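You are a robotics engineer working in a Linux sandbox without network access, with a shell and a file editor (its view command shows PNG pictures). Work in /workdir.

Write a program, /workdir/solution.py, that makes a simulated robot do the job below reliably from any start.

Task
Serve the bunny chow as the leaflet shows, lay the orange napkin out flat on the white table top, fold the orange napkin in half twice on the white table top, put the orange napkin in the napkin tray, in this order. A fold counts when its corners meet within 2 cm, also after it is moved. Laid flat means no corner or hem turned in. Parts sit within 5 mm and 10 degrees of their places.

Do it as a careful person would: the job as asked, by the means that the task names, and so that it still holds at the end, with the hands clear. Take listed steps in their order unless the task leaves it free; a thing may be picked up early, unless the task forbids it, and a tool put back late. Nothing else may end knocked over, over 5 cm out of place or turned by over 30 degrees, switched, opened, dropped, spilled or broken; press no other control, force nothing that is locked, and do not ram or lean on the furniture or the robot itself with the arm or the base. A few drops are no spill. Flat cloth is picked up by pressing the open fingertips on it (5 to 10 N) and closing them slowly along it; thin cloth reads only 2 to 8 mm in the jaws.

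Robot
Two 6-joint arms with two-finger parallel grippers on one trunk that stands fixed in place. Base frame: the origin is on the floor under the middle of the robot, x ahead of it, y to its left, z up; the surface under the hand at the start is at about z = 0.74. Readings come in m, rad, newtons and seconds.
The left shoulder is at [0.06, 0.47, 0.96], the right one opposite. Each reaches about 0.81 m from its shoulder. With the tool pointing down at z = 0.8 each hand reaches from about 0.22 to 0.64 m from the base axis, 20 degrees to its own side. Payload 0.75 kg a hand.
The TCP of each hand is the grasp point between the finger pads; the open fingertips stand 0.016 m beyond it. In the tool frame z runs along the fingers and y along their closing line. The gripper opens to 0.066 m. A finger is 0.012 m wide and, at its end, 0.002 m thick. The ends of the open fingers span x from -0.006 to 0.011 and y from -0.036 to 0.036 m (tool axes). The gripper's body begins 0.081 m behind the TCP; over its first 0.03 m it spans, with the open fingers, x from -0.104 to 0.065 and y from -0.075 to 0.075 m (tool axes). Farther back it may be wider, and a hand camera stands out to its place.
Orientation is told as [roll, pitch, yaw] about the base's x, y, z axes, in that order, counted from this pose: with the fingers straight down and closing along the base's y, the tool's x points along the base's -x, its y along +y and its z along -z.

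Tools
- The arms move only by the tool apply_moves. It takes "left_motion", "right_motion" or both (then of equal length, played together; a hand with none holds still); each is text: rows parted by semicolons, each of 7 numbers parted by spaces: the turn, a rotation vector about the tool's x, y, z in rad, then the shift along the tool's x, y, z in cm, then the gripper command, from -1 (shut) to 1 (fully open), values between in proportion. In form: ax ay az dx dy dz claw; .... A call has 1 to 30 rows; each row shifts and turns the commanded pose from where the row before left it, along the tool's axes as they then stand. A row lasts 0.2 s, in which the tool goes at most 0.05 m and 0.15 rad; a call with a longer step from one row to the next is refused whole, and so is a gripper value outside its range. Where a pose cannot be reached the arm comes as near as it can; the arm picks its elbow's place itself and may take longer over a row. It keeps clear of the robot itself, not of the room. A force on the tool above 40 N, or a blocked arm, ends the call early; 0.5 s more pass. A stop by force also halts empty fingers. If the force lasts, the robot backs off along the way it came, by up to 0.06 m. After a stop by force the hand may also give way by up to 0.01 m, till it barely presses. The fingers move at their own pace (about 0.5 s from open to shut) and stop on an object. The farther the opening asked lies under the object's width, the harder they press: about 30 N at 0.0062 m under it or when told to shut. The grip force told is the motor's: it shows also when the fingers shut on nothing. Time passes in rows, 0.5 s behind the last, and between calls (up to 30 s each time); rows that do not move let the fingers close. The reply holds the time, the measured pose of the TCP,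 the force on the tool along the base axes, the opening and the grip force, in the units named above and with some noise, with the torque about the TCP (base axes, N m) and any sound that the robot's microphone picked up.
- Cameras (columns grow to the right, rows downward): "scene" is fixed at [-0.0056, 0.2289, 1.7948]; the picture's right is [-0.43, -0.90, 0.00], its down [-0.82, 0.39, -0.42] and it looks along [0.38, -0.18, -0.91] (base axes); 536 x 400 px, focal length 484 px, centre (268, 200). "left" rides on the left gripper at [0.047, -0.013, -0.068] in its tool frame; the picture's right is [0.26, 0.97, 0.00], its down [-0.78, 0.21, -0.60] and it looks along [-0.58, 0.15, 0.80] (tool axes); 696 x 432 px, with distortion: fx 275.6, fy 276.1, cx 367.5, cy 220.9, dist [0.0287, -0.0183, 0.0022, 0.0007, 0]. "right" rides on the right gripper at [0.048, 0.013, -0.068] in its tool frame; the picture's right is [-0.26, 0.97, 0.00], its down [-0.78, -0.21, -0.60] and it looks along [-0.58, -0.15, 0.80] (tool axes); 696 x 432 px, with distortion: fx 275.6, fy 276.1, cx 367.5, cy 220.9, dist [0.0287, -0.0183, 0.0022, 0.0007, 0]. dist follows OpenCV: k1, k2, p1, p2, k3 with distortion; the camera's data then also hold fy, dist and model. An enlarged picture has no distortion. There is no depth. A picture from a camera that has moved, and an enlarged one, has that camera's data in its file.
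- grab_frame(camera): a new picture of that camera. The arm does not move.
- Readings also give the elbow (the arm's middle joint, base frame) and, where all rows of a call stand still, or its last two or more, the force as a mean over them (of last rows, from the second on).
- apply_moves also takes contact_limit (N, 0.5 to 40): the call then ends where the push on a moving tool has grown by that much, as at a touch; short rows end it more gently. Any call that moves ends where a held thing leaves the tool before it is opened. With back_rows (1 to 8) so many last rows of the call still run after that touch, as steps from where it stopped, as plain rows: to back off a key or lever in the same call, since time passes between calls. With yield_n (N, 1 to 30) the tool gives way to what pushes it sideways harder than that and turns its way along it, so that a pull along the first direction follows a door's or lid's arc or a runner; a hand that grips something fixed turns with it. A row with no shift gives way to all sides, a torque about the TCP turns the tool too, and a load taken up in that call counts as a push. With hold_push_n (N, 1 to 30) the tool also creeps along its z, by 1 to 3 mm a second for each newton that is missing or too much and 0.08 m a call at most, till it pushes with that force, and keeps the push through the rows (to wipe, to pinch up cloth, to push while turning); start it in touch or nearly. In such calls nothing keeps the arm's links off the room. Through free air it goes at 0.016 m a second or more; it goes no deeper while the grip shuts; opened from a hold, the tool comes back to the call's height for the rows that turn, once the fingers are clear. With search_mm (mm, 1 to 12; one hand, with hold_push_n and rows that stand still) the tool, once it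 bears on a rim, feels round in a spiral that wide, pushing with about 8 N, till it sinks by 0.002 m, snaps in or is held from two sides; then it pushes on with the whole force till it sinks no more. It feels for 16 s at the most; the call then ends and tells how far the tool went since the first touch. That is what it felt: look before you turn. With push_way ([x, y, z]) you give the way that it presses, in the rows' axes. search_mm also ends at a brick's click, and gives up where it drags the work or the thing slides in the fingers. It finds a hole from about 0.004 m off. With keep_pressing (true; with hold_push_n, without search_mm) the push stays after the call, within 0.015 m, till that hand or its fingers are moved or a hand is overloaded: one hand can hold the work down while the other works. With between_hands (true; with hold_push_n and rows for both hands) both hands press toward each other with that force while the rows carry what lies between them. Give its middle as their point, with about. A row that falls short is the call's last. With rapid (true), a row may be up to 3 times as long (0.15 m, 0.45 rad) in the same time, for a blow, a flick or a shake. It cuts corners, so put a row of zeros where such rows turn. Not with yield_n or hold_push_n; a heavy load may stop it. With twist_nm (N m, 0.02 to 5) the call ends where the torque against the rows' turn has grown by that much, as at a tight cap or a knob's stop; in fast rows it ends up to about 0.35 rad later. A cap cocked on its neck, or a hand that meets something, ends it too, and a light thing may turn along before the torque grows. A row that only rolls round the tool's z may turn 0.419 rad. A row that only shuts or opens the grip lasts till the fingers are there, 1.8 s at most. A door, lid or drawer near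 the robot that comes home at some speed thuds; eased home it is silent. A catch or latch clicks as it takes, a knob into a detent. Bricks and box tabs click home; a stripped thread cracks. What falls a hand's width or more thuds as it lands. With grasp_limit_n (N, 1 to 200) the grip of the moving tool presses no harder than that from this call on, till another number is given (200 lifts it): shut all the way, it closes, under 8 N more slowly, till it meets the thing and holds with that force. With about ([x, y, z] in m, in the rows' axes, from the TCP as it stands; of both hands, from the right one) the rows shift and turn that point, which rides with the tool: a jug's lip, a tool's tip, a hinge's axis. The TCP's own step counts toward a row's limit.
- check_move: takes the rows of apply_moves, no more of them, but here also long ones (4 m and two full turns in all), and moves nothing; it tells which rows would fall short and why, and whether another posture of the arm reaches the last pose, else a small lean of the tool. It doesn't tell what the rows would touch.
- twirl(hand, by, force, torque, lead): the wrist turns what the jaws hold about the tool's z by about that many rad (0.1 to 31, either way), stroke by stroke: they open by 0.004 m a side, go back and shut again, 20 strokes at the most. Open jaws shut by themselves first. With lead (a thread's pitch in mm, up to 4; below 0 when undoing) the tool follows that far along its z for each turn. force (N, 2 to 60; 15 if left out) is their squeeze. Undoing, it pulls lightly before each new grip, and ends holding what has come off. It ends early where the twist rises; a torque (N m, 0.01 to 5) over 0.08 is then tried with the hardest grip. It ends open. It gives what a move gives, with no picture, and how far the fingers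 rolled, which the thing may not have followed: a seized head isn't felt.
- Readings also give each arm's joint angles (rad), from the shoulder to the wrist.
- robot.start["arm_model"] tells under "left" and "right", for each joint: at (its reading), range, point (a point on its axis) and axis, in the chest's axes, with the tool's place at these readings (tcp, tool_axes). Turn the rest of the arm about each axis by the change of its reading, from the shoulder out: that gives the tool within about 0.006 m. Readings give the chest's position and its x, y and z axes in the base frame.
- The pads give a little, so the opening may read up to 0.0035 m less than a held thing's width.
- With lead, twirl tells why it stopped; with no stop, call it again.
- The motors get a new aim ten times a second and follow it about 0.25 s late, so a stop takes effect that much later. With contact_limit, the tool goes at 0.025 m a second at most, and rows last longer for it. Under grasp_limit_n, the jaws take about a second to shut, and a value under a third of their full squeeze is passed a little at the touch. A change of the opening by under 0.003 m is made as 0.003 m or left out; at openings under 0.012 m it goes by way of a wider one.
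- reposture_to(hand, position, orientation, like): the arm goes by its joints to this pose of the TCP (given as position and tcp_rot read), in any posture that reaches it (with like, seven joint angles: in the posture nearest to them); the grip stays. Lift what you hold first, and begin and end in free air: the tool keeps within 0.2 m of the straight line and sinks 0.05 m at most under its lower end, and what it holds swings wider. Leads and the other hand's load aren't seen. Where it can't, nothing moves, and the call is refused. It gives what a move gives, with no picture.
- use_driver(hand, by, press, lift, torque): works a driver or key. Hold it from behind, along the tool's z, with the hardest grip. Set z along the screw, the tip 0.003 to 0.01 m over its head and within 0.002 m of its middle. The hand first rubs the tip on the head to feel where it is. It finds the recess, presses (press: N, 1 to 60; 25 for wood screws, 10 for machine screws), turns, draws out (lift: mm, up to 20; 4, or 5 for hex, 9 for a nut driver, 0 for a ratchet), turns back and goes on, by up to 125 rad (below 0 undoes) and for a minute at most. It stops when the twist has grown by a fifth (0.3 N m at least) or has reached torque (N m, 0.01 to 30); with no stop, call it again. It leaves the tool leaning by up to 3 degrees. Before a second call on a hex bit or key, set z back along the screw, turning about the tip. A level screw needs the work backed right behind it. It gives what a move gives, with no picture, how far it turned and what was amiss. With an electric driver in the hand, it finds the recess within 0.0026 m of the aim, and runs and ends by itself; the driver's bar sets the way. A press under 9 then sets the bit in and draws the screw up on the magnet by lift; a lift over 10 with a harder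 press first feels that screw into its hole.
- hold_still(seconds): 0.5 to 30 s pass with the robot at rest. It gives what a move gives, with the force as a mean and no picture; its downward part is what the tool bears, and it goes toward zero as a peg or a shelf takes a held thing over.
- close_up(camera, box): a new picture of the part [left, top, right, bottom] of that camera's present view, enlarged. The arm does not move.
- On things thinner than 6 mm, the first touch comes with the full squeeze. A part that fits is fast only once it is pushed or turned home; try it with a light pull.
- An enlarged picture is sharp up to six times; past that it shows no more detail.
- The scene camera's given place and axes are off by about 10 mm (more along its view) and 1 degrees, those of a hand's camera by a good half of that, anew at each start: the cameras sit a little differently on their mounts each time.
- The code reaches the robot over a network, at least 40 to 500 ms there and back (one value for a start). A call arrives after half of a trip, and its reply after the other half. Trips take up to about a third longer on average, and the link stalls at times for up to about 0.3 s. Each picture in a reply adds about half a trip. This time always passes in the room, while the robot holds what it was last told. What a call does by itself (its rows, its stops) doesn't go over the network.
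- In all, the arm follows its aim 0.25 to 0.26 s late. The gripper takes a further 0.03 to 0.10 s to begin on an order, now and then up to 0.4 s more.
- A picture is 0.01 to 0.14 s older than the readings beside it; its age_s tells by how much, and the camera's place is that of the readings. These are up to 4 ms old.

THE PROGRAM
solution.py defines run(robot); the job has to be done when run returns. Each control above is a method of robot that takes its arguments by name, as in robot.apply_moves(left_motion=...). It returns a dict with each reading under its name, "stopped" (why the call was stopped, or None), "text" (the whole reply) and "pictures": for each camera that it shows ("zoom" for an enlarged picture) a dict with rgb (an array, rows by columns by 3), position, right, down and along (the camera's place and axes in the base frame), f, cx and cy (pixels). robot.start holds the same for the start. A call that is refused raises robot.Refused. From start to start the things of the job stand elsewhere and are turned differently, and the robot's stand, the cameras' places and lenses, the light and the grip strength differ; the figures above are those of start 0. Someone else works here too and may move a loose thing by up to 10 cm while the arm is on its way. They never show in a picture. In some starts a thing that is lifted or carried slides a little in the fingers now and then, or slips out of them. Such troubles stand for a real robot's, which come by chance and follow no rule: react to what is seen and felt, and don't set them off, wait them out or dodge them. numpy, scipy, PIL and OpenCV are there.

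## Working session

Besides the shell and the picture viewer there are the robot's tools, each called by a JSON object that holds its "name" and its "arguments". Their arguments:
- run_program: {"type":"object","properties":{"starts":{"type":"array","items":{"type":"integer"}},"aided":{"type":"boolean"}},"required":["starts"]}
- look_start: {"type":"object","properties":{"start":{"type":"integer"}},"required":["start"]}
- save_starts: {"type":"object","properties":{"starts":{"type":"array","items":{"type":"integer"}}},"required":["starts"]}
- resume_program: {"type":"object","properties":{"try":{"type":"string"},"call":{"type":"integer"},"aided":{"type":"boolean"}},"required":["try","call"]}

Start 0 reads:
time: 0.0
left_position: [0.392, 0.1412, 0.9756]
left_tcp_rot: [0.012, 0.013, -0.004]
left_wrist_force: [-0.3, 0.0, 0.9]
left_torque: [0.0, 0.02, -0.03]
left_finger_gap: 0.066
left_grasp_force: 0.0
left_joint angles: [0.78, 0.405, 0.0, 1.29, 0.002, 1.464, 0.775]
left_elbow: [0.183, 0.348, 1.2119]
right_position: [0.3347, -0.1104, 1.0092]
right_tcp_rot: [-0.014, 0.011, 0.004]
right_wrist_force: [-0.9, 0.0, -0.2]
right_torque: [-0.02, 0.02, -0.01]
right_finger_gap: 0.066
right_grasp_force: 0.0
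right_joint angles: [0.918, 0.34, 0.0, 1.279, 0.0, 1.541, 0.915]
right_elbow: [0.1549, -0.346, 1.223]
chest position: [0.0001, -0.0001, 0.9599]
chest axes: [[1.0, -0.0002, 0.0], [0.0002, 1.0, 0.0], [0.0, 0.0, 1.0]]
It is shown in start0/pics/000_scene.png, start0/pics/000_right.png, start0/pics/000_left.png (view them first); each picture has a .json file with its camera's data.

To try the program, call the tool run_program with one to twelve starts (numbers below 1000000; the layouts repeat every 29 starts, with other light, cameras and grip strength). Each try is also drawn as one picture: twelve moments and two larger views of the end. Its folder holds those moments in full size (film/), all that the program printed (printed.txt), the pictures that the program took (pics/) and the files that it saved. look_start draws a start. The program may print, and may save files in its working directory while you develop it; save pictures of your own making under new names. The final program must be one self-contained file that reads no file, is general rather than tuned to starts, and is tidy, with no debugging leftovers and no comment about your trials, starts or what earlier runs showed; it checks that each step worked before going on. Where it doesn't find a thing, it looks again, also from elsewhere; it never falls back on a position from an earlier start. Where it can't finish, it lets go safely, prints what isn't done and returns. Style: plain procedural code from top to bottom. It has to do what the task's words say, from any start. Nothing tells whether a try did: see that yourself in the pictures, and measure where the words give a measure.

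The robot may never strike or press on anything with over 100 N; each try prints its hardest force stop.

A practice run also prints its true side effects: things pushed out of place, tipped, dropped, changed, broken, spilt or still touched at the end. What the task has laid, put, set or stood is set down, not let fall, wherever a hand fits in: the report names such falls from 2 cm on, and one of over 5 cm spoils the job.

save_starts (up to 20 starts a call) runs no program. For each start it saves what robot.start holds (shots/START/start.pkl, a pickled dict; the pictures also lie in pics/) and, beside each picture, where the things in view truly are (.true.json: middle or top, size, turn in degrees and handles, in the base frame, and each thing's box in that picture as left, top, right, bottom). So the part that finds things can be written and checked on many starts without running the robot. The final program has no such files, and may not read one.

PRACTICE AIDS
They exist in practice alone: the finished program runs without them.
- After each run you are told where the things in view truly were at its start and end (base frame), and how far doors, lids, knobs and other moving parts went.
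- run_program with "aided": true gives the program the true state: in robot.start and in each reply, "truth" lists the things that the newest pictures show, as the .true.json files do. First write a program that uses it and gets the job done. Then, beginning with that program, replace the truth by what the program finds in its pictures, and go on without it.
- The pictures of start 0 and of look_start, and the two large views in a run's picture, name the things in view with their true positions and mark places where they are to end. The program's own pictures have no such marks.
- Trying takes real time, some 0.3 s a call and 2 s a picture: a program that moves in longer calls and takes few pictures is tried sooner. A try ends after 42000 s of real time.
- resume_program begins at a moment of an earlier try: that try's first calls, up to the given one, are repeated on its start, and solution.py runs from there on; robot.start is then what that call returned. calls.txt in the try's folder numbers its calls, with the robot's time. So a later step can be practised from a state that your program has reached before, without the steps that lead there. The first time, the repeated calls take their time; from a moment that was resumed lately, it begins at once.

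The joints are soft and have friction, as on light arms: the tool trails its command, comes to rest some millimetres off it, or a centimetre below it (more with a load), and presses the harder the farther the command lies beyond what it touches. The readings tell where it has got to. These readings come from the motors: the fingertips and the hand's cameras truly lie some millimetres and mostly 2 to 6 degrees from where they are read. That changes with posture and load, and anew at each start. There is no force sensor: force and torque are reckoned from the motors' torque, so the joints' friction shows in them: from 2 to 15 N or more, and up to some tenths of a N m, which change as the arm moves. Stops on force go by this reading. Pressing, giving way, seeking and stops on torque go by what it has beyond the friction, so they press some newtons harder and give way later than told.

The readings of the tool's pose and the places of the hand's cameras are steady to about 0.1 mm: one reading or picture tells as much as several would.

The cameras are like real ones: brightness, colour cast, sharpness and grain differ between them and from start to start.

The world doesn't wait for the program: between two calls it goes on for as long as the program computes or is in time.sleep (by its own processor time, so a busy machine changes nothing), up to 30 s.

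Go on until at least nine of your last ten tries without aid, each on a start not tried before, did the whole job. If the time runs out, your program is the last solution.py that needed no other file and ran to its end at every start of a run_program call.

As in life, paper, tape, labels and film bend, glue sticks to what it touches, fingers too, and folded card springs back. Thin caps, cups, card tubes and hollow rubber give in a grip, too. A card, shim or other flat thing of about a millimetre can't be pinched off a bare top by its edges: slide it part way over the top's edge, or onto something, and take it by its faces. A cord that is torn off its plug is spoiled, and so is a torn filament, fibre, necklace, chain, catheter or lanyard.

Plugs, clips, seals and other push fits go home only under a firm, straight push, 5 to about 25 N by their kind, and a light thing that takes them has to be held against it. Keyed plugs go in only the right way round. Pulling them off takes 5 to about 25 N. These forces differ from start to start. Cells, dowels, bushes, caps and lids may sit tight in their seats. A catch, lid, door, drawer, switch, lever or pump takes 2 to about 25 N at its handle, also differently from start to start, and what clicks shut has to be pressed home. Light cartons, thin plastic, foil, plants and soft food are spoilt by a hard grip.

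```bash
cd /workdir; ls -laR . | head -50; cat start0/pics/*.json; nproc; free -g; python3 -V
```

```text
.:
total 16
drwxr-xr-x  4 agent agent 4096 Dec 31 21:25 .
drwxr-xr-x 22 root  root  4096 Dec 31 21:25 ..
drwxr-xr-x  2 agent agent 4096 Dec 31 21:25 pics
drwxr-xr-x  3 agent agent 4096 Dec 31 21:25 start0

./pics:
total 8
drwxr-xr-x 2 agent agent 4096 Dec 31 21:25 .
drwxr-xr-x 4 agent agent 4096 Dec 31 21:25 ..

./start0:
total 12
drwxr-xr-x 3 agent agent 4096 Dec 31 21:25 .
drwxr-xr-x 4 agent agent 4096 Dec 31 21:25 ..
drwxr-xr-x 2 agent agent 4096 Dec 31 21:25 pics

./start0/pics:
total 1044
drwxr-xr-x 2 agent agent   4096 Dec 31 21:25 .
drwxr-xr-x 3 agent agent   4096 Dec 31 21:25 ..
-rw-r--r-- 1 agent agent    273 Jan  1  1970 000_left.json
-rw-r--r-- 1 agent agent 355267 Jan  1  1970 000_left.png
-rw-r--r-- 1 agent agent    276 Jan  1  1970 000_right.json
-rw-r--r-- 1 agent agent 367729 Jan  1  1970 000_right.png
-rw-r--r-- 1 agent agent    200 Jan  1  1970 000_scene.json
-rw-r--r-- 1 agent agent 319559 Jan  1  1970 000_scene.png
{"position": [0.3445, 0.1278, 1.0441], "right": [-0.2521, 0.9676, 0.0157], "down": [0.7836, 0.1946, 0.59], "along": [0.5678, 0.1611, -0.8072], "f": 275.6, "cx": 367.5, "cy": 220.9, "fy": 276.1, "dist": [0.0287, -0.0183, 0.0022, 0.0007, 0], "model": "radial", "age_s": 0.05}{"position": [0.288, -0.0966, 1.0778], "right": [0.2529, 0.9674, -0.014], "down": [0.7816, -0.1957, 0.5922], "along": [0.5702, -0.1607, -0.8056], "f": 275.6, "cx": 367.5, "cy": 220.9, "fy": 276.1, "dist": [0.0287, -0.0183, 0.0022, 0.0007, 0], "model": "radial", "age_s": 0.02}{"position": [-0.0056, 0.2289, 1.7948], "right": [-0.4283, -0.9036, 0.0], "down": [-0.8194, 0.3884, -0.4215], "along": [0.3809, -0.1806, -0.9068], "f": 483.6, "cx": 268.0, "cy": 200.0, "age_s": 0.116}2
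               total        used        free      shared  buff/cache   available
Mem:               3           0           3           0           0           3
Swap:              0           0           0
Python 3.13.15
```

View /workdir/start0/pics/000_scene.png

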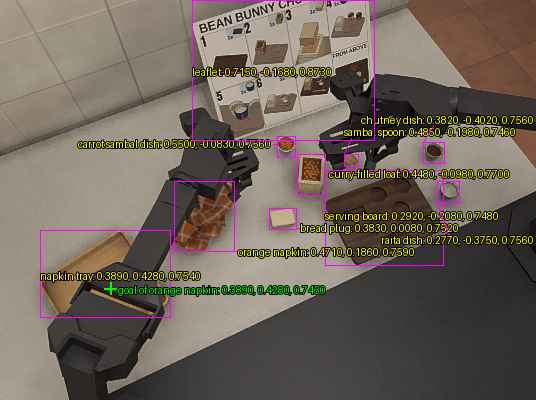

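View /workdir/start0/pics/000_left.png

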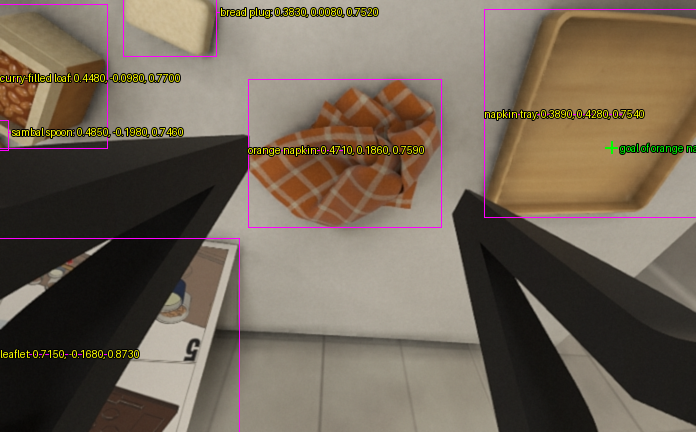

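View /workdir/start0/pics/000_right.png

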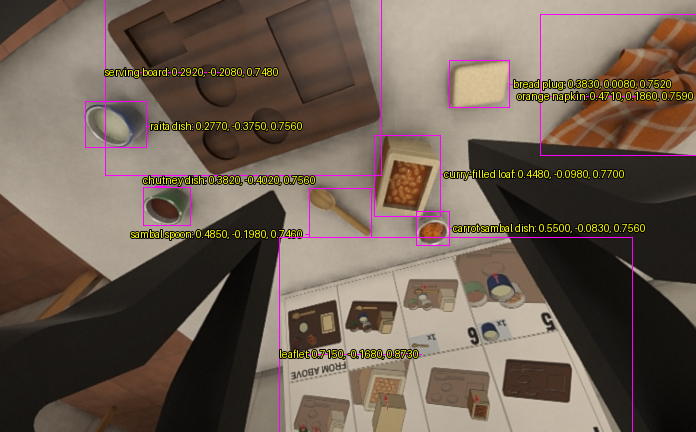

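{"name": "save_starts", "arguments": {"starts": [0,1,2,3,4,5,6,7,8,9,10,11,12,13,14,15,16,17,18,19]}}

```text
shots/0: start.pkl, pics/000_scene.true.json, pics/000_right.true.json, pics/000_left.true.json
shots/1: start.pkl, pics/000_scene.true.json, pics/000_right.true.json, pics/000_left.true.json
shots/2: start.pkl, pics/000_scene.true.json, pics/000_right.true.json, pics/000_left.true.json
shots/3: start.pkl, pics/000_scene.true.json, pics/000_right.true.json, pics/000_left.true.json
shots/4: start.pkl, pics/000_scene.true.json, pics/000_right.true.json, pics/000_left.true.json
shots/5: start.pkl, pics/000_scene.true.json, pics/000_right.true.json, pics/000_left.true.json
shots/6: start.pkl, pics/000_scene.true.json, pics/000_right.true.json, pics/000_left.true.json
shots/7: start.pkl, pics/000_scene.true.json, pics/000_right.true.json, pics/000_left.true.json
shots/8: start.pkl, pics/000_scene.true.json, pics/000_right.true.json, pics/000_left.true.json
shots/9: start.pkl, pics/000_scene.true.json, pics/000_right.true.json, pics/000_left.true.json
shots/10: start.pkl, pics/000_scene.true.json, pics/000_right.true.json, pics/000_left.true.json
shots/11: start.pkl, pics/000_scene.true.json, pics/000_right.true.json, pics/000_left.true.json
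shots/12: start.pkl, pics/000_scene.true.json, pics/000_right.true.json, pics/000_left.true.json
shots/13: start.pkl, pics/000_scene.true.json, pics/000_right.true.json, pics/000_left.true.json
shots/14: start.pkl, pics/000_scene.true.json, pics/000_right.true.json, pics/000_left.true.json
shots/15: start.pkl, pics/000_scene.true.json, pics/000_right.true.json, pics/000_left.true.json
shots/16: start.pkl, pics/000_scene.true.json, pics/000_right.true.json, pics/000_left.true.json
shots/17: start.pkl, pics/000_scene.true.json, pics/000_right.true.json, pics/000_left.true.json
shots/18: start.pkl, pics/000_scene.true.json, pics/000_right.true.json, pics/000_left.true.json
shots/19: start.pkl, pics/000_scene.true.json, pics/000_right.true.json, pics/000_left.true.json
```

```bash
cd /workdir; ls -R . | head -60; pip list 2>/dev/null
```

```text
.:
pics
shots
start0

./pics:

./shots:
0
1
10
11
12
13
14
15
16
17
18
19
2
3
4
5
6
7
8
9

./shots/0:
pics
start.pkl

./shots/0/pics:
000_left.json
000_left.png
000_left.true.json
000_right.json
000_right.png
000_right.true.json
000_scene.json
000_scene.png
000_scene.true.json

./shots/1:
pics
start.pkl

./shots/1/pics:
000_left.json
000_left.png
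000_left.true.json
000_right.json
000_right.png
000_right.true.json
000_scene.json
000_scene.png
000_scene.true.json

./shots/10:
```

{"name": "save_starts", "arguments": {"starts": [20,21,22,23,24,25,26,27,28]}}

```text
shots/20: start.pkl, pics/000_scene.true.json, pics/000_right.true.json, pics/000_left.true.json
shots/21: start.pkl, pics/000_scene.true.json, pics/000_right.true.json, pics/000_left.true.json
shots/22: start.pkl, pics/000_scene.true.json, pics/000_right.true.json, pics/000_left.true.json
shots/23: start.pkl, pics/000_scene.true.json, pics/000_right.true.json, pics/000_left.true.json
shots/24: start.pkl, pics/000_scene.true.json, pics/000_right.true.json, pics/000_left.true.json
shots/25: start.pkl, pics/000_scene.true.json, pics/000_right.true.json, pics/000_left.true.json
shots/26: start.pkl, pics/000_scene.true.json, pics/000_right.true.json, pics/000_left.true.json
shots/27: start.pkl, pics/000_scene.true.json, pics/000_right.true.json, pics/000_left.true.json
shots/28: start.pkl, pics/000_scene.true.json, pics/000_right.true.json, pics/000_left.true.json
```

```bash
cd /workdir; cat shots/0/pics/000_scene.true.json; echo; python3 -c "
import pickle
s=pickle.load(open('shots/0/start.pkl','rb'))
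for k,v in s.items():
    if k!='pictures': print(k,':',v)
for k,v in s['pictures'].items(): print(k,{a:(b.shape if a=='rgb' else b) for a,b in v.items()})
"; python3 -c "
import numpy,scipy,cv2,PIL;print(numpy.__version__,scipy.__version__,cv2.__version__,PIL.__version__)
import importlib
for m in ['matplotlib','skimage','sklearn','torch','mujoco','numba']:
    try: importlib.import_module(m); print(m,'ok')
    except Exception as e: print(m,'no')
"; which gcc g++ cc
```

```text
{"time_s": 0.0, "things": [{"name": "serving board", "centre": [0.292, -0.208, 0.748], "size": [0.224, 0.166, 0.016], "yaw": -93.0, "tilt": 0, "foot_top_z": [0.74, 0.756], "box": [325, 170, 443, 265]}, {"name": "curry-filled loaf", "centre": [0.448, -0.098, 0.77], "size": [0.058, 0.076, 0.06], "yaw": 59.0, "tilt": 0, "foot_top_z": [0.74, 0.8], "box": [297, 154, 325, 195]}, {"name": "bread plug", "centre": [0.383, 0.008, 0.752], "size": [0.04, 0.056, 0.024], "yaw": -14.0, "tilt": 0, "foot_top_z": [0.74, 0.764], "box": [269, 208, 296, 229]}, {"name": "sambal spoon", "centre": [0.485, -0.198, 0.746], "size": [0.111, 0.03, 0.012], "yaw": -155.0, "tilt": 0, "foot_top_z": [0.74, 0.752], "box": [344, 154, 358, 166]}, {"name": "carrot sambal dish", "centre": [0.55, -0.083, 0.756], "size": [0.045, 0.045, 0.032], "yaw": 143.0, "tilt": 0, "foot_top_z": [0.74, 0.772], "box": [277, 136, 295, 157]}, {"name": "chutney dish", "centre": [0.382, -0.402, 0.756], "size": [0.045, 0.045, 0.032], "yaw": -6.0, "tilt": 0, "foot_top_z": [0.74, 0.772], "box": [423, 142, 444, 163]}, {"name": "raita dish", "centre": [0.277, -0.375, 0.756], "size": [0.045, 0.045, 0.032], "yaw": -136.0, "tilt": 0, "foot_top_z": [0.74, 0.772], "box": [437, 181, 459, 202]}, {"name": "orange napkin", "centre": [0.471, 0.186, 0.759], "corners":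 [[0.577, 0.158, 0.744], [0.531, 0.258, 0.743], [0.391, 0.2, 0.741], [0.506, 0.051, 0.741]], "top_z": 0.805, "own_corners": [[0.447, 0.205, 0.741], [0.422, 0.133, 0.749], [0.506, 0.051, 0.741], [0.531, 0.258, 0.743]], "lies_open": 0.28, "box": [174, 181, 234, 251]}, {"name": "tray", "top": [0.389, 0.428, 0.745], "size": [0.195, 0.195], "yaw": -78.0}, {"name": "napkin tray", "centre": [0.389, 0.428, 0.754], "size": [0.205, 0.205, 0.028], "yaw": -78.0, "tilt": 0, "foot_top_z": [0.74, 0.768], "box": [40, 230, 170, 317]}, {"name": "leaflet", "centre": [0.715, -0.168, 0.873], "size": [0.42, 0.193, 0.265], "yaw": -92.0, "tilt": 0, "foot_top_z": [0.74, 1.005], "box": [192, 0, 374, 140]}]}
stopped : None
text : time: 0.0
left_position: [0.392, 0.1412, 0.9756]
left_tcp_rot: [0.012, 0.013, -0.004]
left_wrist_force: [-0.3, 0.0, 0.9]
left_torque: [0.0, 0.02, -0.03]
left_finger_gap: 0.066
left_grasp_force: 0.0
left_joint angles: [0.78, 0.405, 0.0, 1.29, 0.002, 1.464, 0.775]
left_elbow: [0.183, 0.348, 1.2119]
right_position: [0.3347, -0.1104, 1.0092]
right_tcp_rot: [-0.014, 0.011, 0.004]
right_wrist_force: [-0.9, 0.0, -0.2]
right_torque: [-0.02, 0.02, -0.01]
right_finger_gap: 0.066
right_grasp_force: 0.0
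right_joint angles: [0.918, 0.34, 0.0, 1.279, 0.0, 1.541, 0.915]
right_elbow: [0.1549, -0.346, 1.223]
chest position: [0.0001, -0.0001, 0.9599]
chest axes: [[1.0, -0.0002, 0.0], [0.0002, 1.0, 0.0], [0.0, 0.0, 1.0]]
time : 0.0
left_position : [0.392, 0.1412, 0.9756]
left_tcp_rot : [0.012, 0.013, -0.004]
left_wrist_force : [-0.3, 0.0, 0.9]
left_torque : [0.0, 0.02, -0.03]
left_finger_gap : 0.066
left_grasp_force : 0.0
left_joint angles : [0.78, 0.405, 0.0, 1.29, 0.002, 1.464, 0.775]
left_elbow : [0.183, 0.348, 1.2119]
right_position : [0.3347, -0.1104, 1.0092]
right_tcp_rot : [-0.014, 0.011, 0.004]
right_wrist_force : [-0.9, 0.0, -0.2]
right_torque : [-0.02, 0.02, -0.01]
right_finger_gap : 0.066
right_grasp_force : 0.0
right_joint angles : [0.918, 0.34, 0.0, 1.279, 0.0, 1.541, 0.915]
right_elbow : [0.1549, -0.346, 1.223]
chest position : [0.0001, -0.0001, 0.9599]
chest axes : [[1.0, -0.0002, 0.0], [0.0002, 1.0, 0.0], [0.0, 0.0, 1.0]]
arm_model : {'left': {'at': [0.77999, 0.40492, 0.0, 1.2898, 0.00087, 1.46468, 0.77545], 'range': [[-3.05433, 3.05433], [-1.81514, 1.22173], [0.0, 0.0], [0.03491, 3.10669], [-3.05433, 3.05433], [-1.8326, 2.19911], [-3.05433, 3.05433]], 'point': [[0.06, 0.47, -0.048], [0.06, 0.47, 0.0], [0.06, 0.47, 0.0], [0.1829, 0.3484, 0.2523], [0.324, 0.2088, 0.2276], [0.3945, 0.139, 0.2152], [0.3932, 0.1402, 0.1105]], 'axis': [[0.0, 0.0, -1.0], [0.7033, 0.7109, 0.0], [0.0, 0.0, 0.0], [0.7033, 0.7109, 0.0], [-0.7054, 0.6979, 0.1235], [0.7032, 0.7109, -0.0009], [0.0132, -0.0118, 0.9998]], 'slides': [False, False, False, False, False, False, False], 'tcp': [0.392, 0.1414, 0.0155], 'tool_axes': [[-0.9999, 0.0037, 0.0124], [0.0039, 0.9999, 0.0117], [-0.0124, 0.0118, -0.9999]]}, 'right': {'at': [0.91839, 0.33964, 0.0, 1.27863, 0.00017, 1.54043, 0.91403], 'range':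 [[-3.05433, 3.05433], [-1.81514, 1.22173], [0.0, 0.0], [0.03491, 3.10669], [-3.05433, 3.05433], [-1.8326, 2.19911], [-3.05433, 3.05433]], 'point': [[0.06, -0.47, -0.048], [0.06, -0.47, 0.0], [0.06, -0.47, 0.0], [0.1548, -0.346, 0.263], [0.276, -0.1872, 0.2536], [0.3367, -0.1079, 0.2488], [0.3356, -0.1093, 0.1441]], 'axis': [[0.0, 0.0, 1.0], [-0.7946, 0.6071, 0.0], [0.0, 0.0, 0.0], [-0.7946, 0.6071, 0.0], [0.6065, 0.7937, -0.0473], [-0.7946, 0.6071, 0.0003], [-0.0105, -0.0133, -0.9999]], 'slides': [False, False, False, False, False, False, False], 'tcp': [0.3347, -0.1105, 0.0491], 'tool_axes': [[-0.9999, -0.0034, 0.0097], [-0.0035, 0.9999, -0.0133], [-0.0097, -0.0133, -0.9999]]}}
scene {'position': array([-0.0056,  0.2289,  1.7948]), 'right': array([-0.4283, -0.9036,  0.    ]), 'down': array([-0.8194,  0.3884, -0.4215]), 'along': array([ 0.3809, -0.1806, -0.9068]), 'f': 483.6, 'cx': 268.0, 'cy': 200.0, 'age_s': 0.116, 'rgb': (400, 536, 3)}
right {'position': array([ 0.288 , -0.0966,  1.0778]), 'right': array([ 0.2529,  0.9674, -0.014 ]), 'down': array([ 0.7816, -0.1957,  0.5922]), 'along': array([ 0.5702, -0.1607, -0.8056]), 'f': 275.6, 'cx': 367.5, 'cy': 220.9, 'fy': 276.1, 'dist': array([ 0.0287, -0.0183,  0.0022,  0.0007,  0.    ]), 'model': 'radial', 'age_s': 0.02, 'rgb': (432, 696, 3)}
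left {'position': array([0.3445, 0.1278, 1.0441]), 'right': array([-0.2521,  0.9676,  0.0157]), 'down': array([0.7836, 0.1946, 0.59  ]), 'along': array([ 0.5678,  0.1611, -0.8072]), 'f': 275.6, 'cx': 367.5, 'cy': 220.9, 'fy': 276.1, 'dist': array([ 0.0287, -0.0183,  0.0022,  0.0007,  0.    ]), 'model': 'radial', 'age_s': 0.05, 'rgb': (432, 696, 3)}
2.3.5 1.16.1 4.12.0 12.3.0
matplotlib no
skimage no
sklearn no
torch no
mujoco ok
numba nowhich: no gcc in (/usr/local/sbin:/usr/local/bin:/usr/sbin:/usr/bin:/sbin:/bin)
which: no g++ in (/usr/local/sbin:/usr/local/bin:/usr/sbin:/usr/bin:/sbin:/bin)
which: no cc in (/usr/local/sbin:/usr/local/bin:/usr/sbin:/usr/bin:/sbin:/bin)
```

```bash
cd /workdir; mkdir -p v; cat > mont.py <<'E'
import sys,cv2,numpy as np
def mont(ims,cols,path,scale=1.0,labels=None):
    ims=[cv2.resize(i,None,fx=scale,fy=scale,interpolation=cv2.INTER_AREA if scale<1 else cv2.INTER_CUBIC) if scale!=1 else i.copy() for i in ims]
    h=max(i.shape[0] for i in ims);w=max(i.shape[1] for i in ims)
    rows=(len(ims)+cols-1)//cols
    M=np.zeros((rows*h,cols*w,3),np.uint8)
    for k,i in enumerate(ims):
        if i.ndim==2: i=np.dstack([i]*3)
        i=np.ascontiguousarray(i)
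        if labels: cv2.putText(i,str(labels[k]),(4,16),0,0.55,(0,255,0),2)
        M[k//cols*h:k//cols*h+i.shape[0],k%cols*w:k%cols*w+i.shape[1]]=i
    cv2.imwrite(path,M)
if __name__=='__main__':
    out=sys.argv[1];cols=int(sys.argv[2]);sc=float(sys.argv[3]);fs=sys.argv[4:]
    mont([cv2.imread(f) for f in fs],cols,out,sc,[f.split('/')[-3][-8:]+'/'+f.split('/')[-1][:-4] if f.count('/')>1 else f for f in fs])
E
python3 mont.py v/a.png 3 1 $(for i in 1 2 3 4 5 6 7 8 9; do echo shots/$i/pics/000_scene.png; done)
python3 - <<'E'
import json,pickle,numpy as np
for i in range(29):
    s=pickle.load(open(f'/workdir/shots/{i}/start.pkl','rb'))
    T={}
    for c in ['scene','left','right']:
        for t in json.load(open(f'/workdir/shots/{i}/pics/000_{c}.true.json'))['things']: T[t['name']]=t
    print(i,s['left_position'],s['right_position'],np.round(s['pictures']['scene']['position'],2),s['chest position'])
    print('   ',' | '.join(f"{k[:7]} {t['centre'][0]:.2f},{t['centre'][1]:.2f},{t['centre'][2]:.3f} {t.get('yaw',0):.0f}" for k,t in T.items() if 'centre' in t))
E
```

```text
0 [0.392, 0.1412, 0.9756] [0.3347, -0.1104, 1.0092] [-0.01  0.23  1.79] [0.0001, -0.0001, 0.9599]
    serving 0.29,-0.21,0.748 -93 | curry-f 0.45,-0.10,0.770 59 | bread p 0.38,0.01,0.752 -14 | sambal  0.48,-0.20,0.746 -155 | carrot  0.55,-0.08,0.756 143 | chutney 0.38,-0.40,0.756 -6 | raita d 0.28,-0.38,0.756 -136 | orange  0.47,0.19,0.759 0 | napkin  0.39,0.43,0.754 -78 | leaflet 0.71,-0.17,0.873 -92
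1 [0.2609, 0.1247, 1.0747] [0.3744, -0.1846, 1.006] [ 0.21 -0.11  1.86] [0.0, -0.0001, 0.9601]
    serving 0.34,-0.17,0.748 -96 | curry-f 0.49,-0.44,0.770 79 | bread p 0.59,0.04,0.752 -86 | sambal  0.47,-0.12,0.746 88 | carrot  0.54,-0.33,0.756 -18 | chutney 0.55,-0.06,0.756 -13 | raita d 0.33,-0.35,0.756 115 | orange  0.47,0.19,0.755 0 | leaflet 0.77,-0.15,0.873 -91 | napkin  0.38,0.40,0.754 -88
2 [0.3341, 0.1122, 0.9871] [0.3245, -0.1393, 1.032] [-0.57 -1.84  1.72] [-0.0001, 0.0001, 0.9601]
    serving 0.31,-0.22,0.748 91 | curry-f 0.55,-0.22,0.770 0 | bread p 0.47,-0.17,0.752 75 | sambal  0.49,-0.01,0.746 53 | carrot  0.49,-0.33,0.756 16 | chutney 0.37,-0.39,0.756 81 | raita d 0.53,-0.42,0.756 -43 | orange  0.44,0.17,0.763 0 | napkin  0.35,0.46,0.754 -79 | leaflet 0.71,-0.15,0.873 -89
3 [0.3369, 0.1038, 1.0243] [0.3017, -0.1845, 1.0746] [-0.07  0.21  1.84] [0.0002, 0.0, 0.9601]
    serving 0.26,-0.20,0.748 -91 | curry-f 0.44,-0.28,0.770 85 | bread p 0.41,0.00,0.752 158 | sambal  0.42,-0.10,0.746 -175 | carrot  0.40,-0.39,0.756 -76 | chutney 0.39,-0.16,0.756 176 | raita d 0.34,-0.47,0.756 29 | orange  0.37,0.18,0.758 0 | leaflet 0.65,-0.12,0.873 -88 | napkin  0.36,0.44,0.754 -117
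4 [0.3455, 0.0684, 0.995] [0.3928, -0.267, 1.0113] [0.12 0.15 1.82] [-0.0, 0.0, 0.9599]
    serving 0.31,-0.23,0.748 -90 | curry-f 0.49,-0.28,0.770 -157 | bread p 0.54,-0.16,0.752 11 | sambal  0.50,-0.05,0.746 32 | carrot  0.39,-0.45,0.756 -2 | chutney 0.38,-0.03,0.756 93 | raita d 0.31,-0.43,0.756 -119 | orange  0.46,0.11,0.757 0 | leaflet 0.72,-0.15,0.873 -88 | napkin  0.45,0.35,0.754 -73
5 [0.3484, 0.0533, 1.028] [0.3364, -0.3071, 1.0403] [ 0.06 -0.33  2.23] [0.0, 0.0001, 0.9601]
    serving 0.33,-0.27,0.748 -88 | curry-f 0.52,-0.32,0.770 -5 | bread p 0.60,-0.32,0.752 -85 | sambal  0.50,-0.14,0.746 44 | carrot  0.59,-0.51,0.756 118 | chutney 0.55,-0.42,0.756 -122 | raita d 0.30,-0.53,0.756 -164 | orange  0.46,0.05,0.763 0 | napkin  0.43,0.37,0.754 -123
6 [0.3217, 0.1452, 1.0044] [0.3277, -0.1302, 1.0296] [ 0.26 -0.1   1.89] [-0.0, 0.0, 0.9598]
    serving 0.41,-0.07,0.748 92 | curry-f 0.53,-0.28,0.770 -60 | bread p 0.37,-0.31,0.752 -123 | sambal  0.58,0.02,0.746 -19 | carrot  0.63,-0.19,0.756 151 | chutney 0.57,-0.09,0.756 -96 | raita d 0.61,-0.38,0.756 -33 | orange  0.56,0.23,0.759 0
7 [0.3945, 0.2934, 1.0729] [0.3478, -0.0585, 1.0109] [-0.07  0.95  1.43] [-0.0002, 0.0, 0.9599]
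    serving 0.31,-0.08,0.748 -88 | curry-f 0.49,-0.30,0.770 133 | bread p 0.47,-0.17,0.752 114 | sambal  0.52,0.07,0.746 -166 | carrot  0.25,-0.24,0.756 104 | chutney 0.54,-0.02,0.756 35 | raita d 0.34,-0.26,0.756 -174 | orange  0.39,0.29,0.760 0 | leaflet 0.71,-0.02,0.873 -91 | napkin  0.34,0.56,0.754 -71
8 [0.3361, 0.1065, 1.0328] [0.3797, -0.1724, 0.9859] [-0.12  0.17  2.14] [0.0, -0.0001, 0.9601]
    serving 0.29,-0.07,0.748 -87 | curry-f 0.48,-0.17,0.770 85 | bread p 0.31,-0.30,0.752 -95 | sambal  0.50,-0.04,0.746 108 | carrot  0.52,-0.35,0.756 -104 | chutney 0.56,-0.15,0.756 70 | raita d 0.31,-0.38,0.756 47 | orange  0.46,0.18,0.760 0 | leaflet 0.71,-0.16,0.873 -91 | napkin  0.36,0.43,0.754 -79
9 [0.3517, -0.0069, 0.9857] [0.4064, -0.3119, 1.0812] [0.09 0.05 1.87] [-0.0, -0.0002, 0.96]
    serving 0.24,-0.29,0.748 -82 | curry-f 0.47,-0.35,0.770 116 | bread p 0.44,-0.26,0.752 169 | sambal  0.47,-0.15,0.746 15 | carrot  0.40,-0.45,0.756 95 | chutney 0.48,-0.49,0.756 12 | raita d 0.35,-0.54,0.756 -30 | orange  0.35,0.07,0.758 0 | leaflet 0.64,-0.21,0.873 -90 | napkin  0.36,0.33,0.754 -99
10 [0.3251, 0.1374, 1.0124] [0.3296, -0.1243, 1.0453] [0.14 0.37 1.84] [-0.0002, 0.0003, 0.96]
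    serving 0.36,-0.12,0.748 -90 | curry-f 0.56,-0.22,0.770 -137 | bread p 0.52,0.04,0.752 -1 | sambal  0.59,-0.04,0.746 81 | carrot  0.31,-0.29,0.756 14 | chutney 0.36,-0.40,0.756 -140 | raita d 0.53,-0.35,0.756 39 | orange  0.47,0.25,0.757 0
11 [0.393, 0.1385, 0.975] [0.3945, -0.2325, 1.0161] [-0.02 -0.09  2.16] [-0.0001, -0.0002, 0.9601]
    serving 0.33,-0.17,0.748 -87 | curry-f 0.58,-0.17,0.770 12 | bread p 0.61,-0.35,0.752 -130 | sambal  0.52,-0.03,0.746 78 | carrot  0.47,-0.13,0.756 95 | chutney 0.47,-0.33,0.756 -104 | raita d 0.42,-0.48,0.756 -96 | orange  0.43,0.17,0.762 0 | napkin  0.35,0.35,0.754 -91 | leaflet 0.76,-0.13,0.873 -90
12 [0.2857, 0.034, 1.052] [0.4827, -0.3529, 0.9731] [0.12 0.05 1.86] [-0.0, 0.0, 0.9601]
    serving 0.35,-0.24,0.748 -80 | curry-f 0.33,-0.58,0.770 -21 | bread p 0.59,-0.32,0.752 -62 | sambal  0.56,-0.19,0.746 -64 | carrot  0.59,-0.49,0.756 -33 | chutney 0.44,-0.54,0.756 61 | raita d 0.38,-0.47,0.756 83 | orange  0.51,0.11,0.760 0 | leaflet 0.75,-0.23,0.873 -89 | napkin  0.47,0.30,0.754 -106
13 [0.3485, 0.0511, 1.0359] [0.4139, -0.3064, 1.0606] [-0.26 -0.92  2.28] [-0.0001, 0.0002, 0.9598]
    serving 0.32,-0.22,0.748 -88 | curry-f 0.51,-0.32,0.770 -111 | bread p 0.32,-0.53,0.752 -5 | sambal  0.52,-0.10,0.746 -70 | carrot  0.56,-0.45,0.756 80 | chutney 0.37,-0.40,0.756 -163 | raita d 0.29,-0.39,0.756 123 | orange  0.39,0.06,0.756 0 | napkin  0.33,0.30,0.754 -92 | leaflet 0.69,-0.09,0.873 -95
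14 [0.3262, 0.1363, 1.0607] [0.318, -0.1531, 1.0677] [ 0.2 -0.   1.9] [-0.0, -0.0, 0.9599]
    serving 0.34,-0.11,0.748 -89 | curry-f 0.51,-0.29,0.770 -31 | bread p 0.61,-0.08,0.752 174 | sambal  0.57,0.01,0.746 -164 | carrot  0.43,-0.43,0.756 -149 | chutney 0.61,-0.21,0.756 -106 | raita d 0.63,-0.37,0.756 -51 | orange  0.49,0.17,0.758 0
15 [0.348, 0.2313, 1.0746] [0.2831, -0.054, 1.0452] [ 0.14 -0.15  1.84] [0.0001, 0.0001, 0.9599]
    serving 0.24,-0.13,0.748 -95 | curry-f 0.38,-0.33,0.770 20 | bread p 0.47,-0.05,0.752 124 | sambal  0.48,-0.13,0.746 -9 | carrot  0.31,0.07,0.756 -69 | chutney 0.49,-0.27,0.756 -47 | raita d 0.25,-0.33,0.756 -85 | orange  0.37,0.18,0.759 0 | napkin  0.35,0.51,0.754 -108 | leaflet 0.67,-0.07,0.873 -89
16 [0.4171, 0.2862, 1.0058] [0.334, -0.1123, 1.0451] [ 0.13 -0.14  1.83] [-0.0001, 0.0001, 0.9599]
    serving 0.31,-0.00,0.748 -95 | curry-f 0.48,-0.14,0.770 -100 | bread p 0.51,-0.32,0.752 85 | sambal  0.48,0.08,0.746 -4 | carrot  0.50,-0.04,0.756 -60 | chutney 0.47,-0.23,0.756 -73 | raita d 0.37,-0.36,0.756 -10 | orange  0.42,0.26,0.755 0 | napkin  0.32,0.47,0.754 -82 | leaflet 0.69,-0.01,0.873 -81
17 [0.3728, 0.1882, 1.0235] [0.3376, -0.1011, 1.0032] [-0.05 -0.05  2.17] [-0.0001, 0.0001, 0.9601]
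    serving 0.36,-0.02,0.748 90 | curry-f 0.45,-0.21,0.770 52 | bread p 0.32,-0.29,0.752 -1 | sambal  0.53,-0.01,0.746 149 | carrot  0.29,-0.20,0.756 80 | chutney 0.51,-0.33,0.756 -153 | raita d 0.36,-0.39,0.756 -60 | orange  0.51,0.23,0.759 0 | napkin  0.43,0.47,0.754 -102 | leaflet 0.73,-0.09,0.873 -95
18 [0.3788, 0.1747, 0.9789] [0.2763, -0.0835, 1.0792] [ 0.11 -0.71  1.38] [-0.0001, -0.0002, 0.9598]
    serving 0.31,-0.12,0.748 -90 | curry-f 0.44,-0.17,0.770 12 | bread p 0.34,-0.35,0.752 112 | sambal  0.43,0.04,0.746 166 | carrot  0.55,-0.13,0.756 107 | chutney 0.52,-0.33,0.756 -150 | raita d 0.44,-0.08,0.756 -36 | orange  0.40,0.20,0.760 0 | napkin  0.31,0.45,0.754 -93
19 [0.2751, 0.0888, 1.0638] [0.3638, -0.2045, 1.0057] [0.2  0.17 1.89] [0.0001, 0.0003, 0.9602]
    serving 0.35,-0.20,0.748 -100 | curry-f 0.49,-0.41,0.770 177 | bread p 0.52,0.01,0.752 -99 | sambal  0.57,-0.15,0.746 -145 | carrot  0.53,-0.28,0.756 -168 | chutney 0.59,-0.43,0.756 164 | raita d 0.34,-0.38,0.756 4 | orange  0.45,0.18,0.761 0 | leaflet 0.75,-0.14,0.873 -93
20 [0.3323, 0.1192, 1.0009] [0.3679, -0.1963, 1.0167] [ 0.03 -0.72  2.01] [0.0, -0.0, 0.96]
    serving 0.35,-0.21,0.748 -93 | curry-f 0.41,-0.48,0.770 -152 | bread p 0.51,-0.20,0.752 -160 | sambal  0.50,-0.04,0.746 99 | carrot  0.50,-0.29,0.756 165 | chutney 0.45,-0.38,0.756 -164 | raita d 0.26,-0.40,0.756 18 | orange  0.45,0.13,0.756 0 | leaflet 0.71,-0.16,0.873 -89 | napkin  0.46,0.45,0.754 -60
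21 [0.2765, 0.0846, 1.0602] [0.3096, -0.1704, 1.0616] [-0.09 -1.06  1.59] [0.0, 0.0001, 0.96]
    serving 0.33,-0.27,0.748 -71 | curry-f 0.55,-0.38,0.770 -150 | bread p 0.54,-0.23,0.752 -124 | sambal  0.52,-0.06,0.746 154 | carrot  0.40,-0.09,0.756 23 | chutney 0.42,-0.48,0.756 -161 | raita d 0.31,-0.47,0.756 141 | orange  0.38,0.13,0.754 0 | napkin  0.42,0.35,0.754 -119
22 [0.2851, 0.0454, 1.0681] [0.4167, -0.363, 1.0365] [-0.18 -1.09  2.22] [-0.0, -0.0001, 0.9599]
    serving 0.33,-0.30,0.748 -81 | curry-f 0.28,-0.52,0.770 -167 | bread p 0.43,-0.49,0.752 92 | sambal  0.51,-0.20,0.746 0 | carrot  0.57,-0.40,0.756 98 | chutney 0.48,-0.29,0.756 -160 | raita d 0.48,-0.38,0.756 -80 | orange  0.42,0.04,0.760 0 | leaflet 0.70,-0.26,0.873 -90 | napkin  0.30,0.35,0.754 -91
23 [0.3301, 0.1246, 1.0099] [0.3298, -0.1245, 0.9848] [ 0.02 -0.65  2.01] [-0.0, 0.0002, 0.9602]
    serving 0.32,-0.17,0.748 -90 | curry-f 0.47,-0.21,0.770 47 | bread p 0.56,-0.22,0.752 -5 | sambal  0.52,-0.09,0.746 -44 | carrot  0.48,-0.30,0.756 -108 | chutney 0.40,-0.41,0.756 -93 | raita d 0.53,-0.40,0.756 -156 | orange  0.45,0.19,0.760 0 | leaflet 0.70,-0.21,0.873 -90 | napkin  0.44,0.45,0.754 -110
24 [0.342, 0.0863, 1.0411] [0.3656, -0.2816, 1.0127] [0.07 0.12 1.86] [0.0001, 0.0, 0.9601]
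    serving 0.30,-0.17,0.748 -85 | curry-f 0.42,-0.52,0.770 106 | bread p 0.52,-0.35,0.752 -130 | sambal  0.49,-0.12,0.746 130 | carrot  0.54,-0.27,0.756 80 | chutney 0.46,-0.43,0.756 -13 | raita d 0.27,-0.42,0.756 12 | orange  0.45,0.04,0.760 0 | leaflet 0.70,-0.27,0.873 -94 | napkin  0.37,0.35,0.754 -53
25 [0.3802, 0.172, 0.9883] [0.322, -0.1439, 1.0552] [-0.08  0.02  2.21] [-0.0, -0.0002, 0.9599]
    serving 0.29,-0.18,0.748 -89 | curry-f 0.39,-0.35,0.770 110 | bread p 0.43,-0.17,0.752 156 | sambal  0.50,-0.07,0.746 153 | carrot  0.52,-0.35,0.756 6 | chutney 0.28,-0.46,0.756 32 | raita d 0.32,-0.02,0.756 10 | orange  0.38,0.15,0.762 0 | napkin  0.40,0.45,0.754 -67 | leaflet 0.70,-0.14,0.873 -85
26 [0.3274, 0.1328, 1.0127] [0.3223, -0.1435, 1.0356] [-1.   -1.35  2.12] [0.0001, -0.0, 0.96]
    serving 0.31,-0.17,0.748 -96 | curry-f 0.47,-0.09,0.770 -87 | bread p 0.49,-0.26,0.752 175 | sambal  0.45,-0.48,0.746 -169 | carrot  0.46,-0.18,0.756 118 | chutney 0.46,0.01,0.756 66 | raita d 0.34,-0.41,0.756 -180 | orange  0.38,0.18,0.761 0 | napkin  0.31,0.45,0.754 -88 | leaflet 0.71,-0.16,0.873 -92
27 [0.3502, 0.037, 1.0278] [0.4239, -0.3667, 1.0465] [-0.01 -0.1   1.87] [0.0001, 0.0, 0.9599]
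    serving 0.28,-0.24,0.748 -4 | curry-f 0.49,-0.22,0.770 123 | bread p 0.51,-0.45,0.752 -103 | sambal  0.38,-0.06,0.746 -22 | carrot  0.32,-0.55,0.756 45 | chutney 0.41,-0.40,0.756 138 | raita d 0.33,-0.41,0.756 163 | orange  0.41,0.13,0.759 0 | leaflet 0.66,-0.17,0.873 -92 | napkin  0.36,0.38,0.754 -80
28 [0.2798, 0.0708, 1.0567] [0.3152, -0.1592, 1.054] [0.08 0.39 1.84] [-0.0, -0.0, 0.9599]
    serving 0.24,-0.23,0.748 -81 | curry-f 0.49,-0.41,0.770 21 | bread p 0.40,-0.30,0.752 39 | sambal  0.42,-0.15,0.746 109 | carrot  0.23,-0.44,0.756 -165 | chutney 0.51,-0.30,0.756 32 | raita d 0.50,-0.16,0.756 -27 | orange  0.32,0.10,0.759 0 | leaflet 0.66,-0.13,0.873 -90
```

View /workdir/v/a.png

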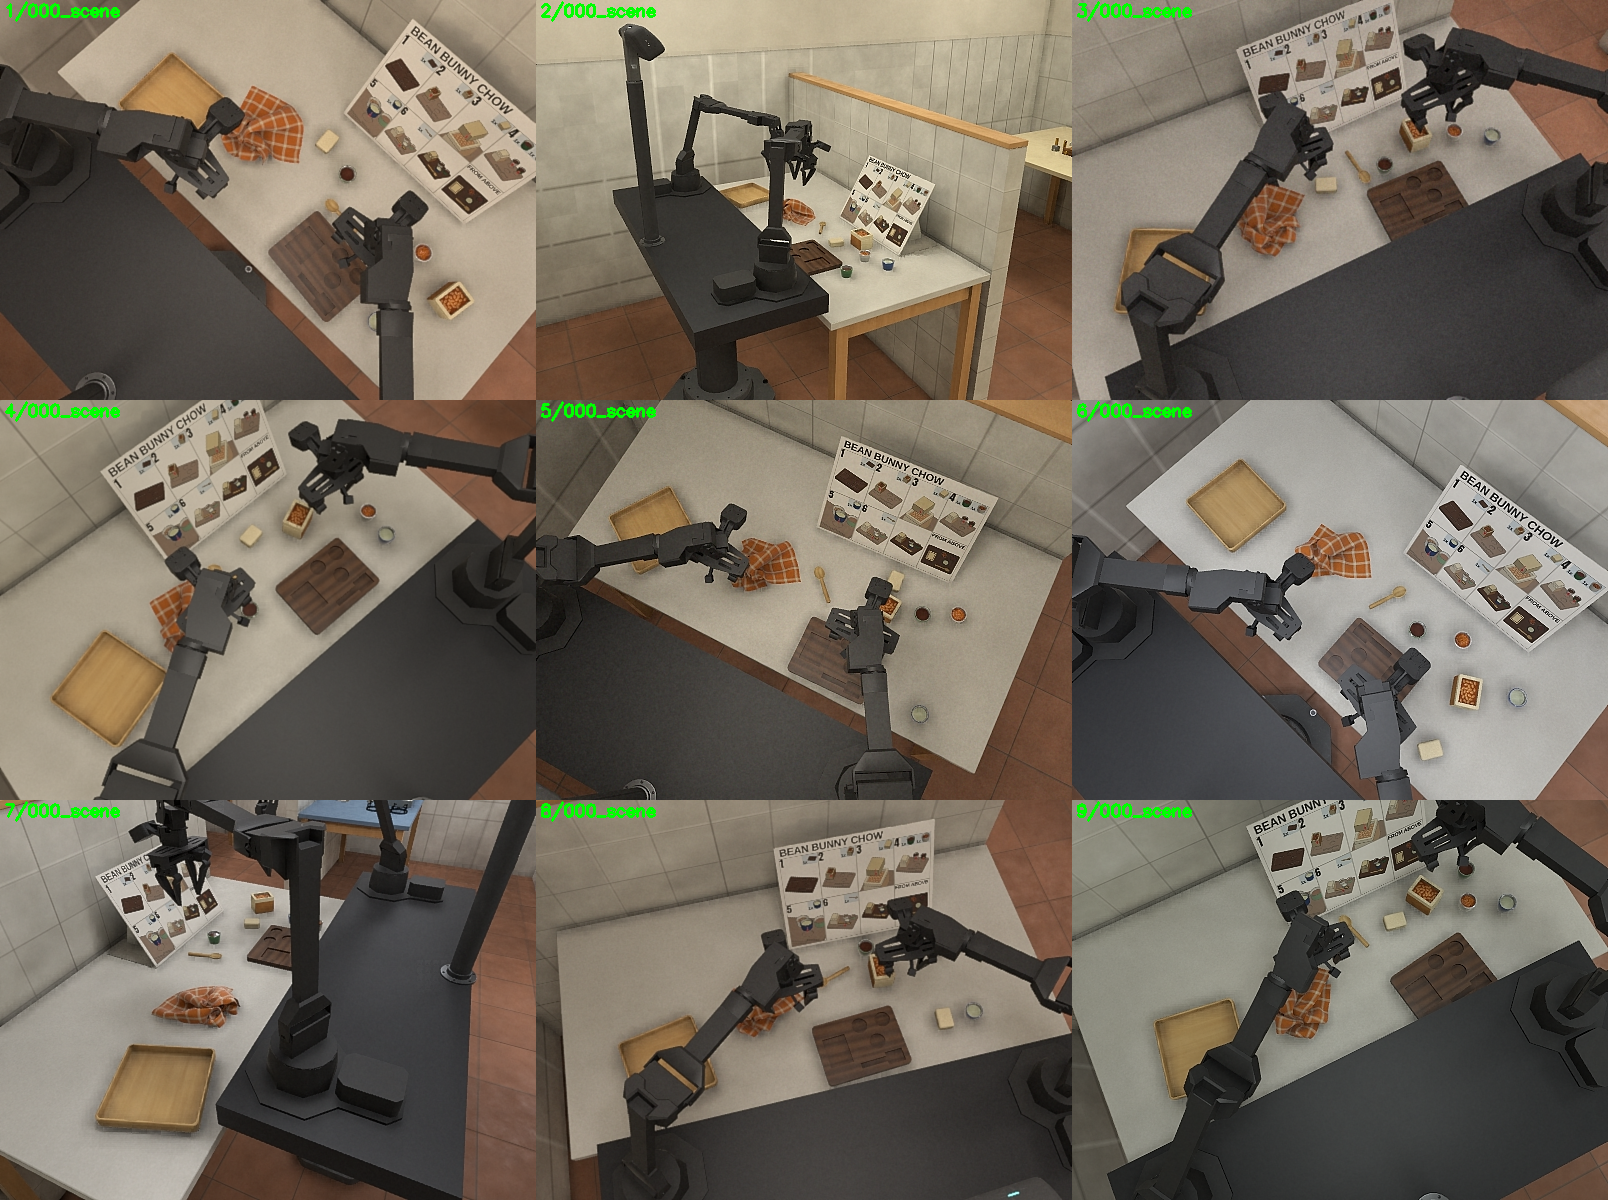

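```bash
cd /workdir; cat > solution.py <<'E'
import numpy as np
def run(robot):
    T={t['name']:t for t in robot.start['truth']} if isinstance(robot.start.get('truth'),list) else robot.start.get('truth')
    print(robot.start.get('truth'))
    print([a for a in dir(robot) if not a.startswith('_')])
    r=robot.close_up(camera='scene',box=[270,20,480,200])
    print(r['text'])
    print({k:{a:(b.shape if a=='rgb' else b) for a,b in v.items()} for k,v in r['pictures'].items()})
    for b in ([285,40,385,115],[360,60,465,140],[275,85,375,160],[350,110,450,185]):
        r=robot.close_up(camera='scene',box=b)
    r=robot.apply_moves(left_motion='0 0 0 0 0 0 1',right_motion='0 0 0 0 0 0 1')
    print(r['text']); print(r.keys()); print(r['pictures'].keys())
    r=robot.check_move(left_motion='0 0 0 -50 0 0 1')
    print(r)
E
```

```text
(no output)
```

{"name": "run_program", "arguments": {"starts": [5], "aided": true}}

```text
start 5: the program ran to its end; ended at 5 s after 7 calls; force stops 0; side effects: none; picture: runs/003_start5/film.png
truly, at the start (base frame, m): serving board middle [0.329, -0.271, 0.748], turned -88.0 degrees; curry-filled loaf middle [0.518, -0.321, 0.77], turned -5.0 degrees; bread plug middle [0.604, -0.318, 0.752], turned -85.0 degrees; sambal spoon middle [0.504, -0.141, 0.746], turned 44.0 degrees; carrot sambal dish middle [0.59, -0.513, 0.756], turned 118.0 degrees; chutney dish middle [0.546, -0.425, 0.756], turned -122.0 degrees; raita dish middle [0.296, -0.529, 0.756], turned -164.0 degrees; orange napkin middle [0.461, 0.053, 0.763], its own corners [[0.442, 0.082, 0.74], [0.4, 0.023, 0.754], [0.485, -0.08, 0.741], [0.515, 0.132, 0.743]], 29% lying open; white table top top [0.556, -0.06, 0.74], turned -90.0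 degrees; tray top [0.428, 0.373, 0.745], turned -123.0 degrees; napkin tray middle [0.428, 0.373, 0.754], turned -123.0 degrees
truly, at the end (base frame, m): serving board middle [0.329, -0.271, 0.748], turned -88.0 degrees; curry-filled loaf middle [0.518, -0.321, 0.77], turned -5.0 degrees; bread plug middle [0.604, -0.318, 0.752], turned -85.0 degrees; sambal spoon middle [0.504, -0.141, 0.746], turned 44.0 degrees; carrot sambal dish middle [0.59, -0.513, 0.756], turned 118.0 degrees; chutney dish middle [0.546, -0.425, 0.756], turned -122.0 degrees; raita dish middle [0.296, -0.529, 0.756], turned -164.0 degrees; orange napkin middle [0.461, 0.053, 0.763], its own corners [[0.442, 0.082, 0.74], [0.4, 0.023, 0.754], [0.485, -0.08, 0.741], [0.515, 0.132, 0.743]], 29% lying open; white table top top [0.556, -0.06, 0.74], turned -90.0 degrees; tray top [0.428, 0.373, 0.745], turned -123.0 degrees; napkin tray middle [0.428, 0.373, 0.754], turned -123.0 degrees
ime', 'left_position', 'left_tcp_rot', 'left_wrist_force', 'left_mean force', 'left_torque', 'left_finger_gap', 'left_grasp_force', 'left_joint angles', 'left_elbow', 'right_position', 'right_tcp_rot', 'right_wrist_force', 'right_mean force', 'right_torque', 'right_finger_gap', 'right_grasp_force', 'right_joint angles', 'right_elbow', "left joints allow a turn about the tool's z of", "right joints allow a turn about the tool's z of", 'chest position', 'chest axes', 'truth', 'pictures'])
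dict_keys([])
{'stopped': None, 'text': 'left hand would fall short: row 1 (row 1: the arm is stretched; short by 0.444 m and 0.0 rad; no clear posture reaches the last pose from here)', 'left hand would fall short': 'row 1 (row 1: the arm is stretched; short by 0.444 m and 0.0 rad; no clear posture reaches the last pose from here)', 'truth': [{'name': 'serving board', 'centre': [0.329, -0.271, 0.748], 'size': [0.224, 0.166, 0.016], 'yaw': -88.0, 'tilt': 0, 'foot_top_z': [0.74, 0.756]}, {'name': 'curry-filled loaf', 'centre': [0.518, -0.321, 0.77], 'size': [0.058, 0.076, 0.06], 'yaw': -5.0, 'tilt': 0, 'foot_top_z': [0.74, 0.8]}, {'name': 'bread plug', 'centre': [0.604, -0.318, 0.752], 'size': [0.04, 0.056, 0.024], 'yaw': -85.0, 'tilt': 0, 'foot_top_z': [0.74, 0.764]}, {'name': 'sambal spoon', 'centre': [0.504, -0.141, 0.746], 'size': [0.111, 0.03, 0.012], 'yaw': 44.0, 'tilt': 0, 'foot_top_z': [0.74, 0.752]}, {'name': 'carrot sambal dish', 'centre': [0.59, -0.513, 0.756], 'size': [0.045, 0.045, 0.032], 'yaw': 118.0, 'tilt': 0, 'foot_top_z': [0.74, 0.772]}, {'name': 'chutney dish', 'centre': [0.546, -0.425, 0.756], 'size': [0.045, 0.045, 0.032], 'yaw': -122.0, 'tilt': 0, 'foot_top_z': [0.74, 0.772]}, {'name': 'raita dish', 'centre': [0.296, -0.529, 0.756], 'size': [0.045, 0.045, 0.032], 'yaw': -164.0, 'tilt': 0, 'foot_top_z': [0.74, 0.772]}, {'name': 'orange napkin', 'centre': [0.461, 0.053, 0.763], 'corners': [[0.57, 0.008, 0.762], [0.515, 0.132, 0.743], [0.384, 0.087, 0.741], [0.485, -0.08, 0.741]], 'top_z': 0.809, 'own_corners': [[0.442, 0.082, 0.74], [0.4, 0.023, 0.754], [0.485, -0.08, 0.741], [0.515, 0.132, 0.743]], 'lies_open': 0.29}, {'name': 'white table top', 'top': [0.556, -0.06, 0.74], 'size': [1.3, 0.64], 'yaw': -90.0}, {'name': 'tray', 'top': [0.428, 0.373, 0.745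], 'size': [0.195, 0.195], 'yaw': -123.0}, {'name': 'napkin tray', 'centre': [0.428, 0.373, 0.754], 'size': [0.205, 0.205, 0.028], 'yaw': -123.0, 'tilt': 0, 'foot_top_z': [0.74, 0.768]}], 'pictures': {}}
```

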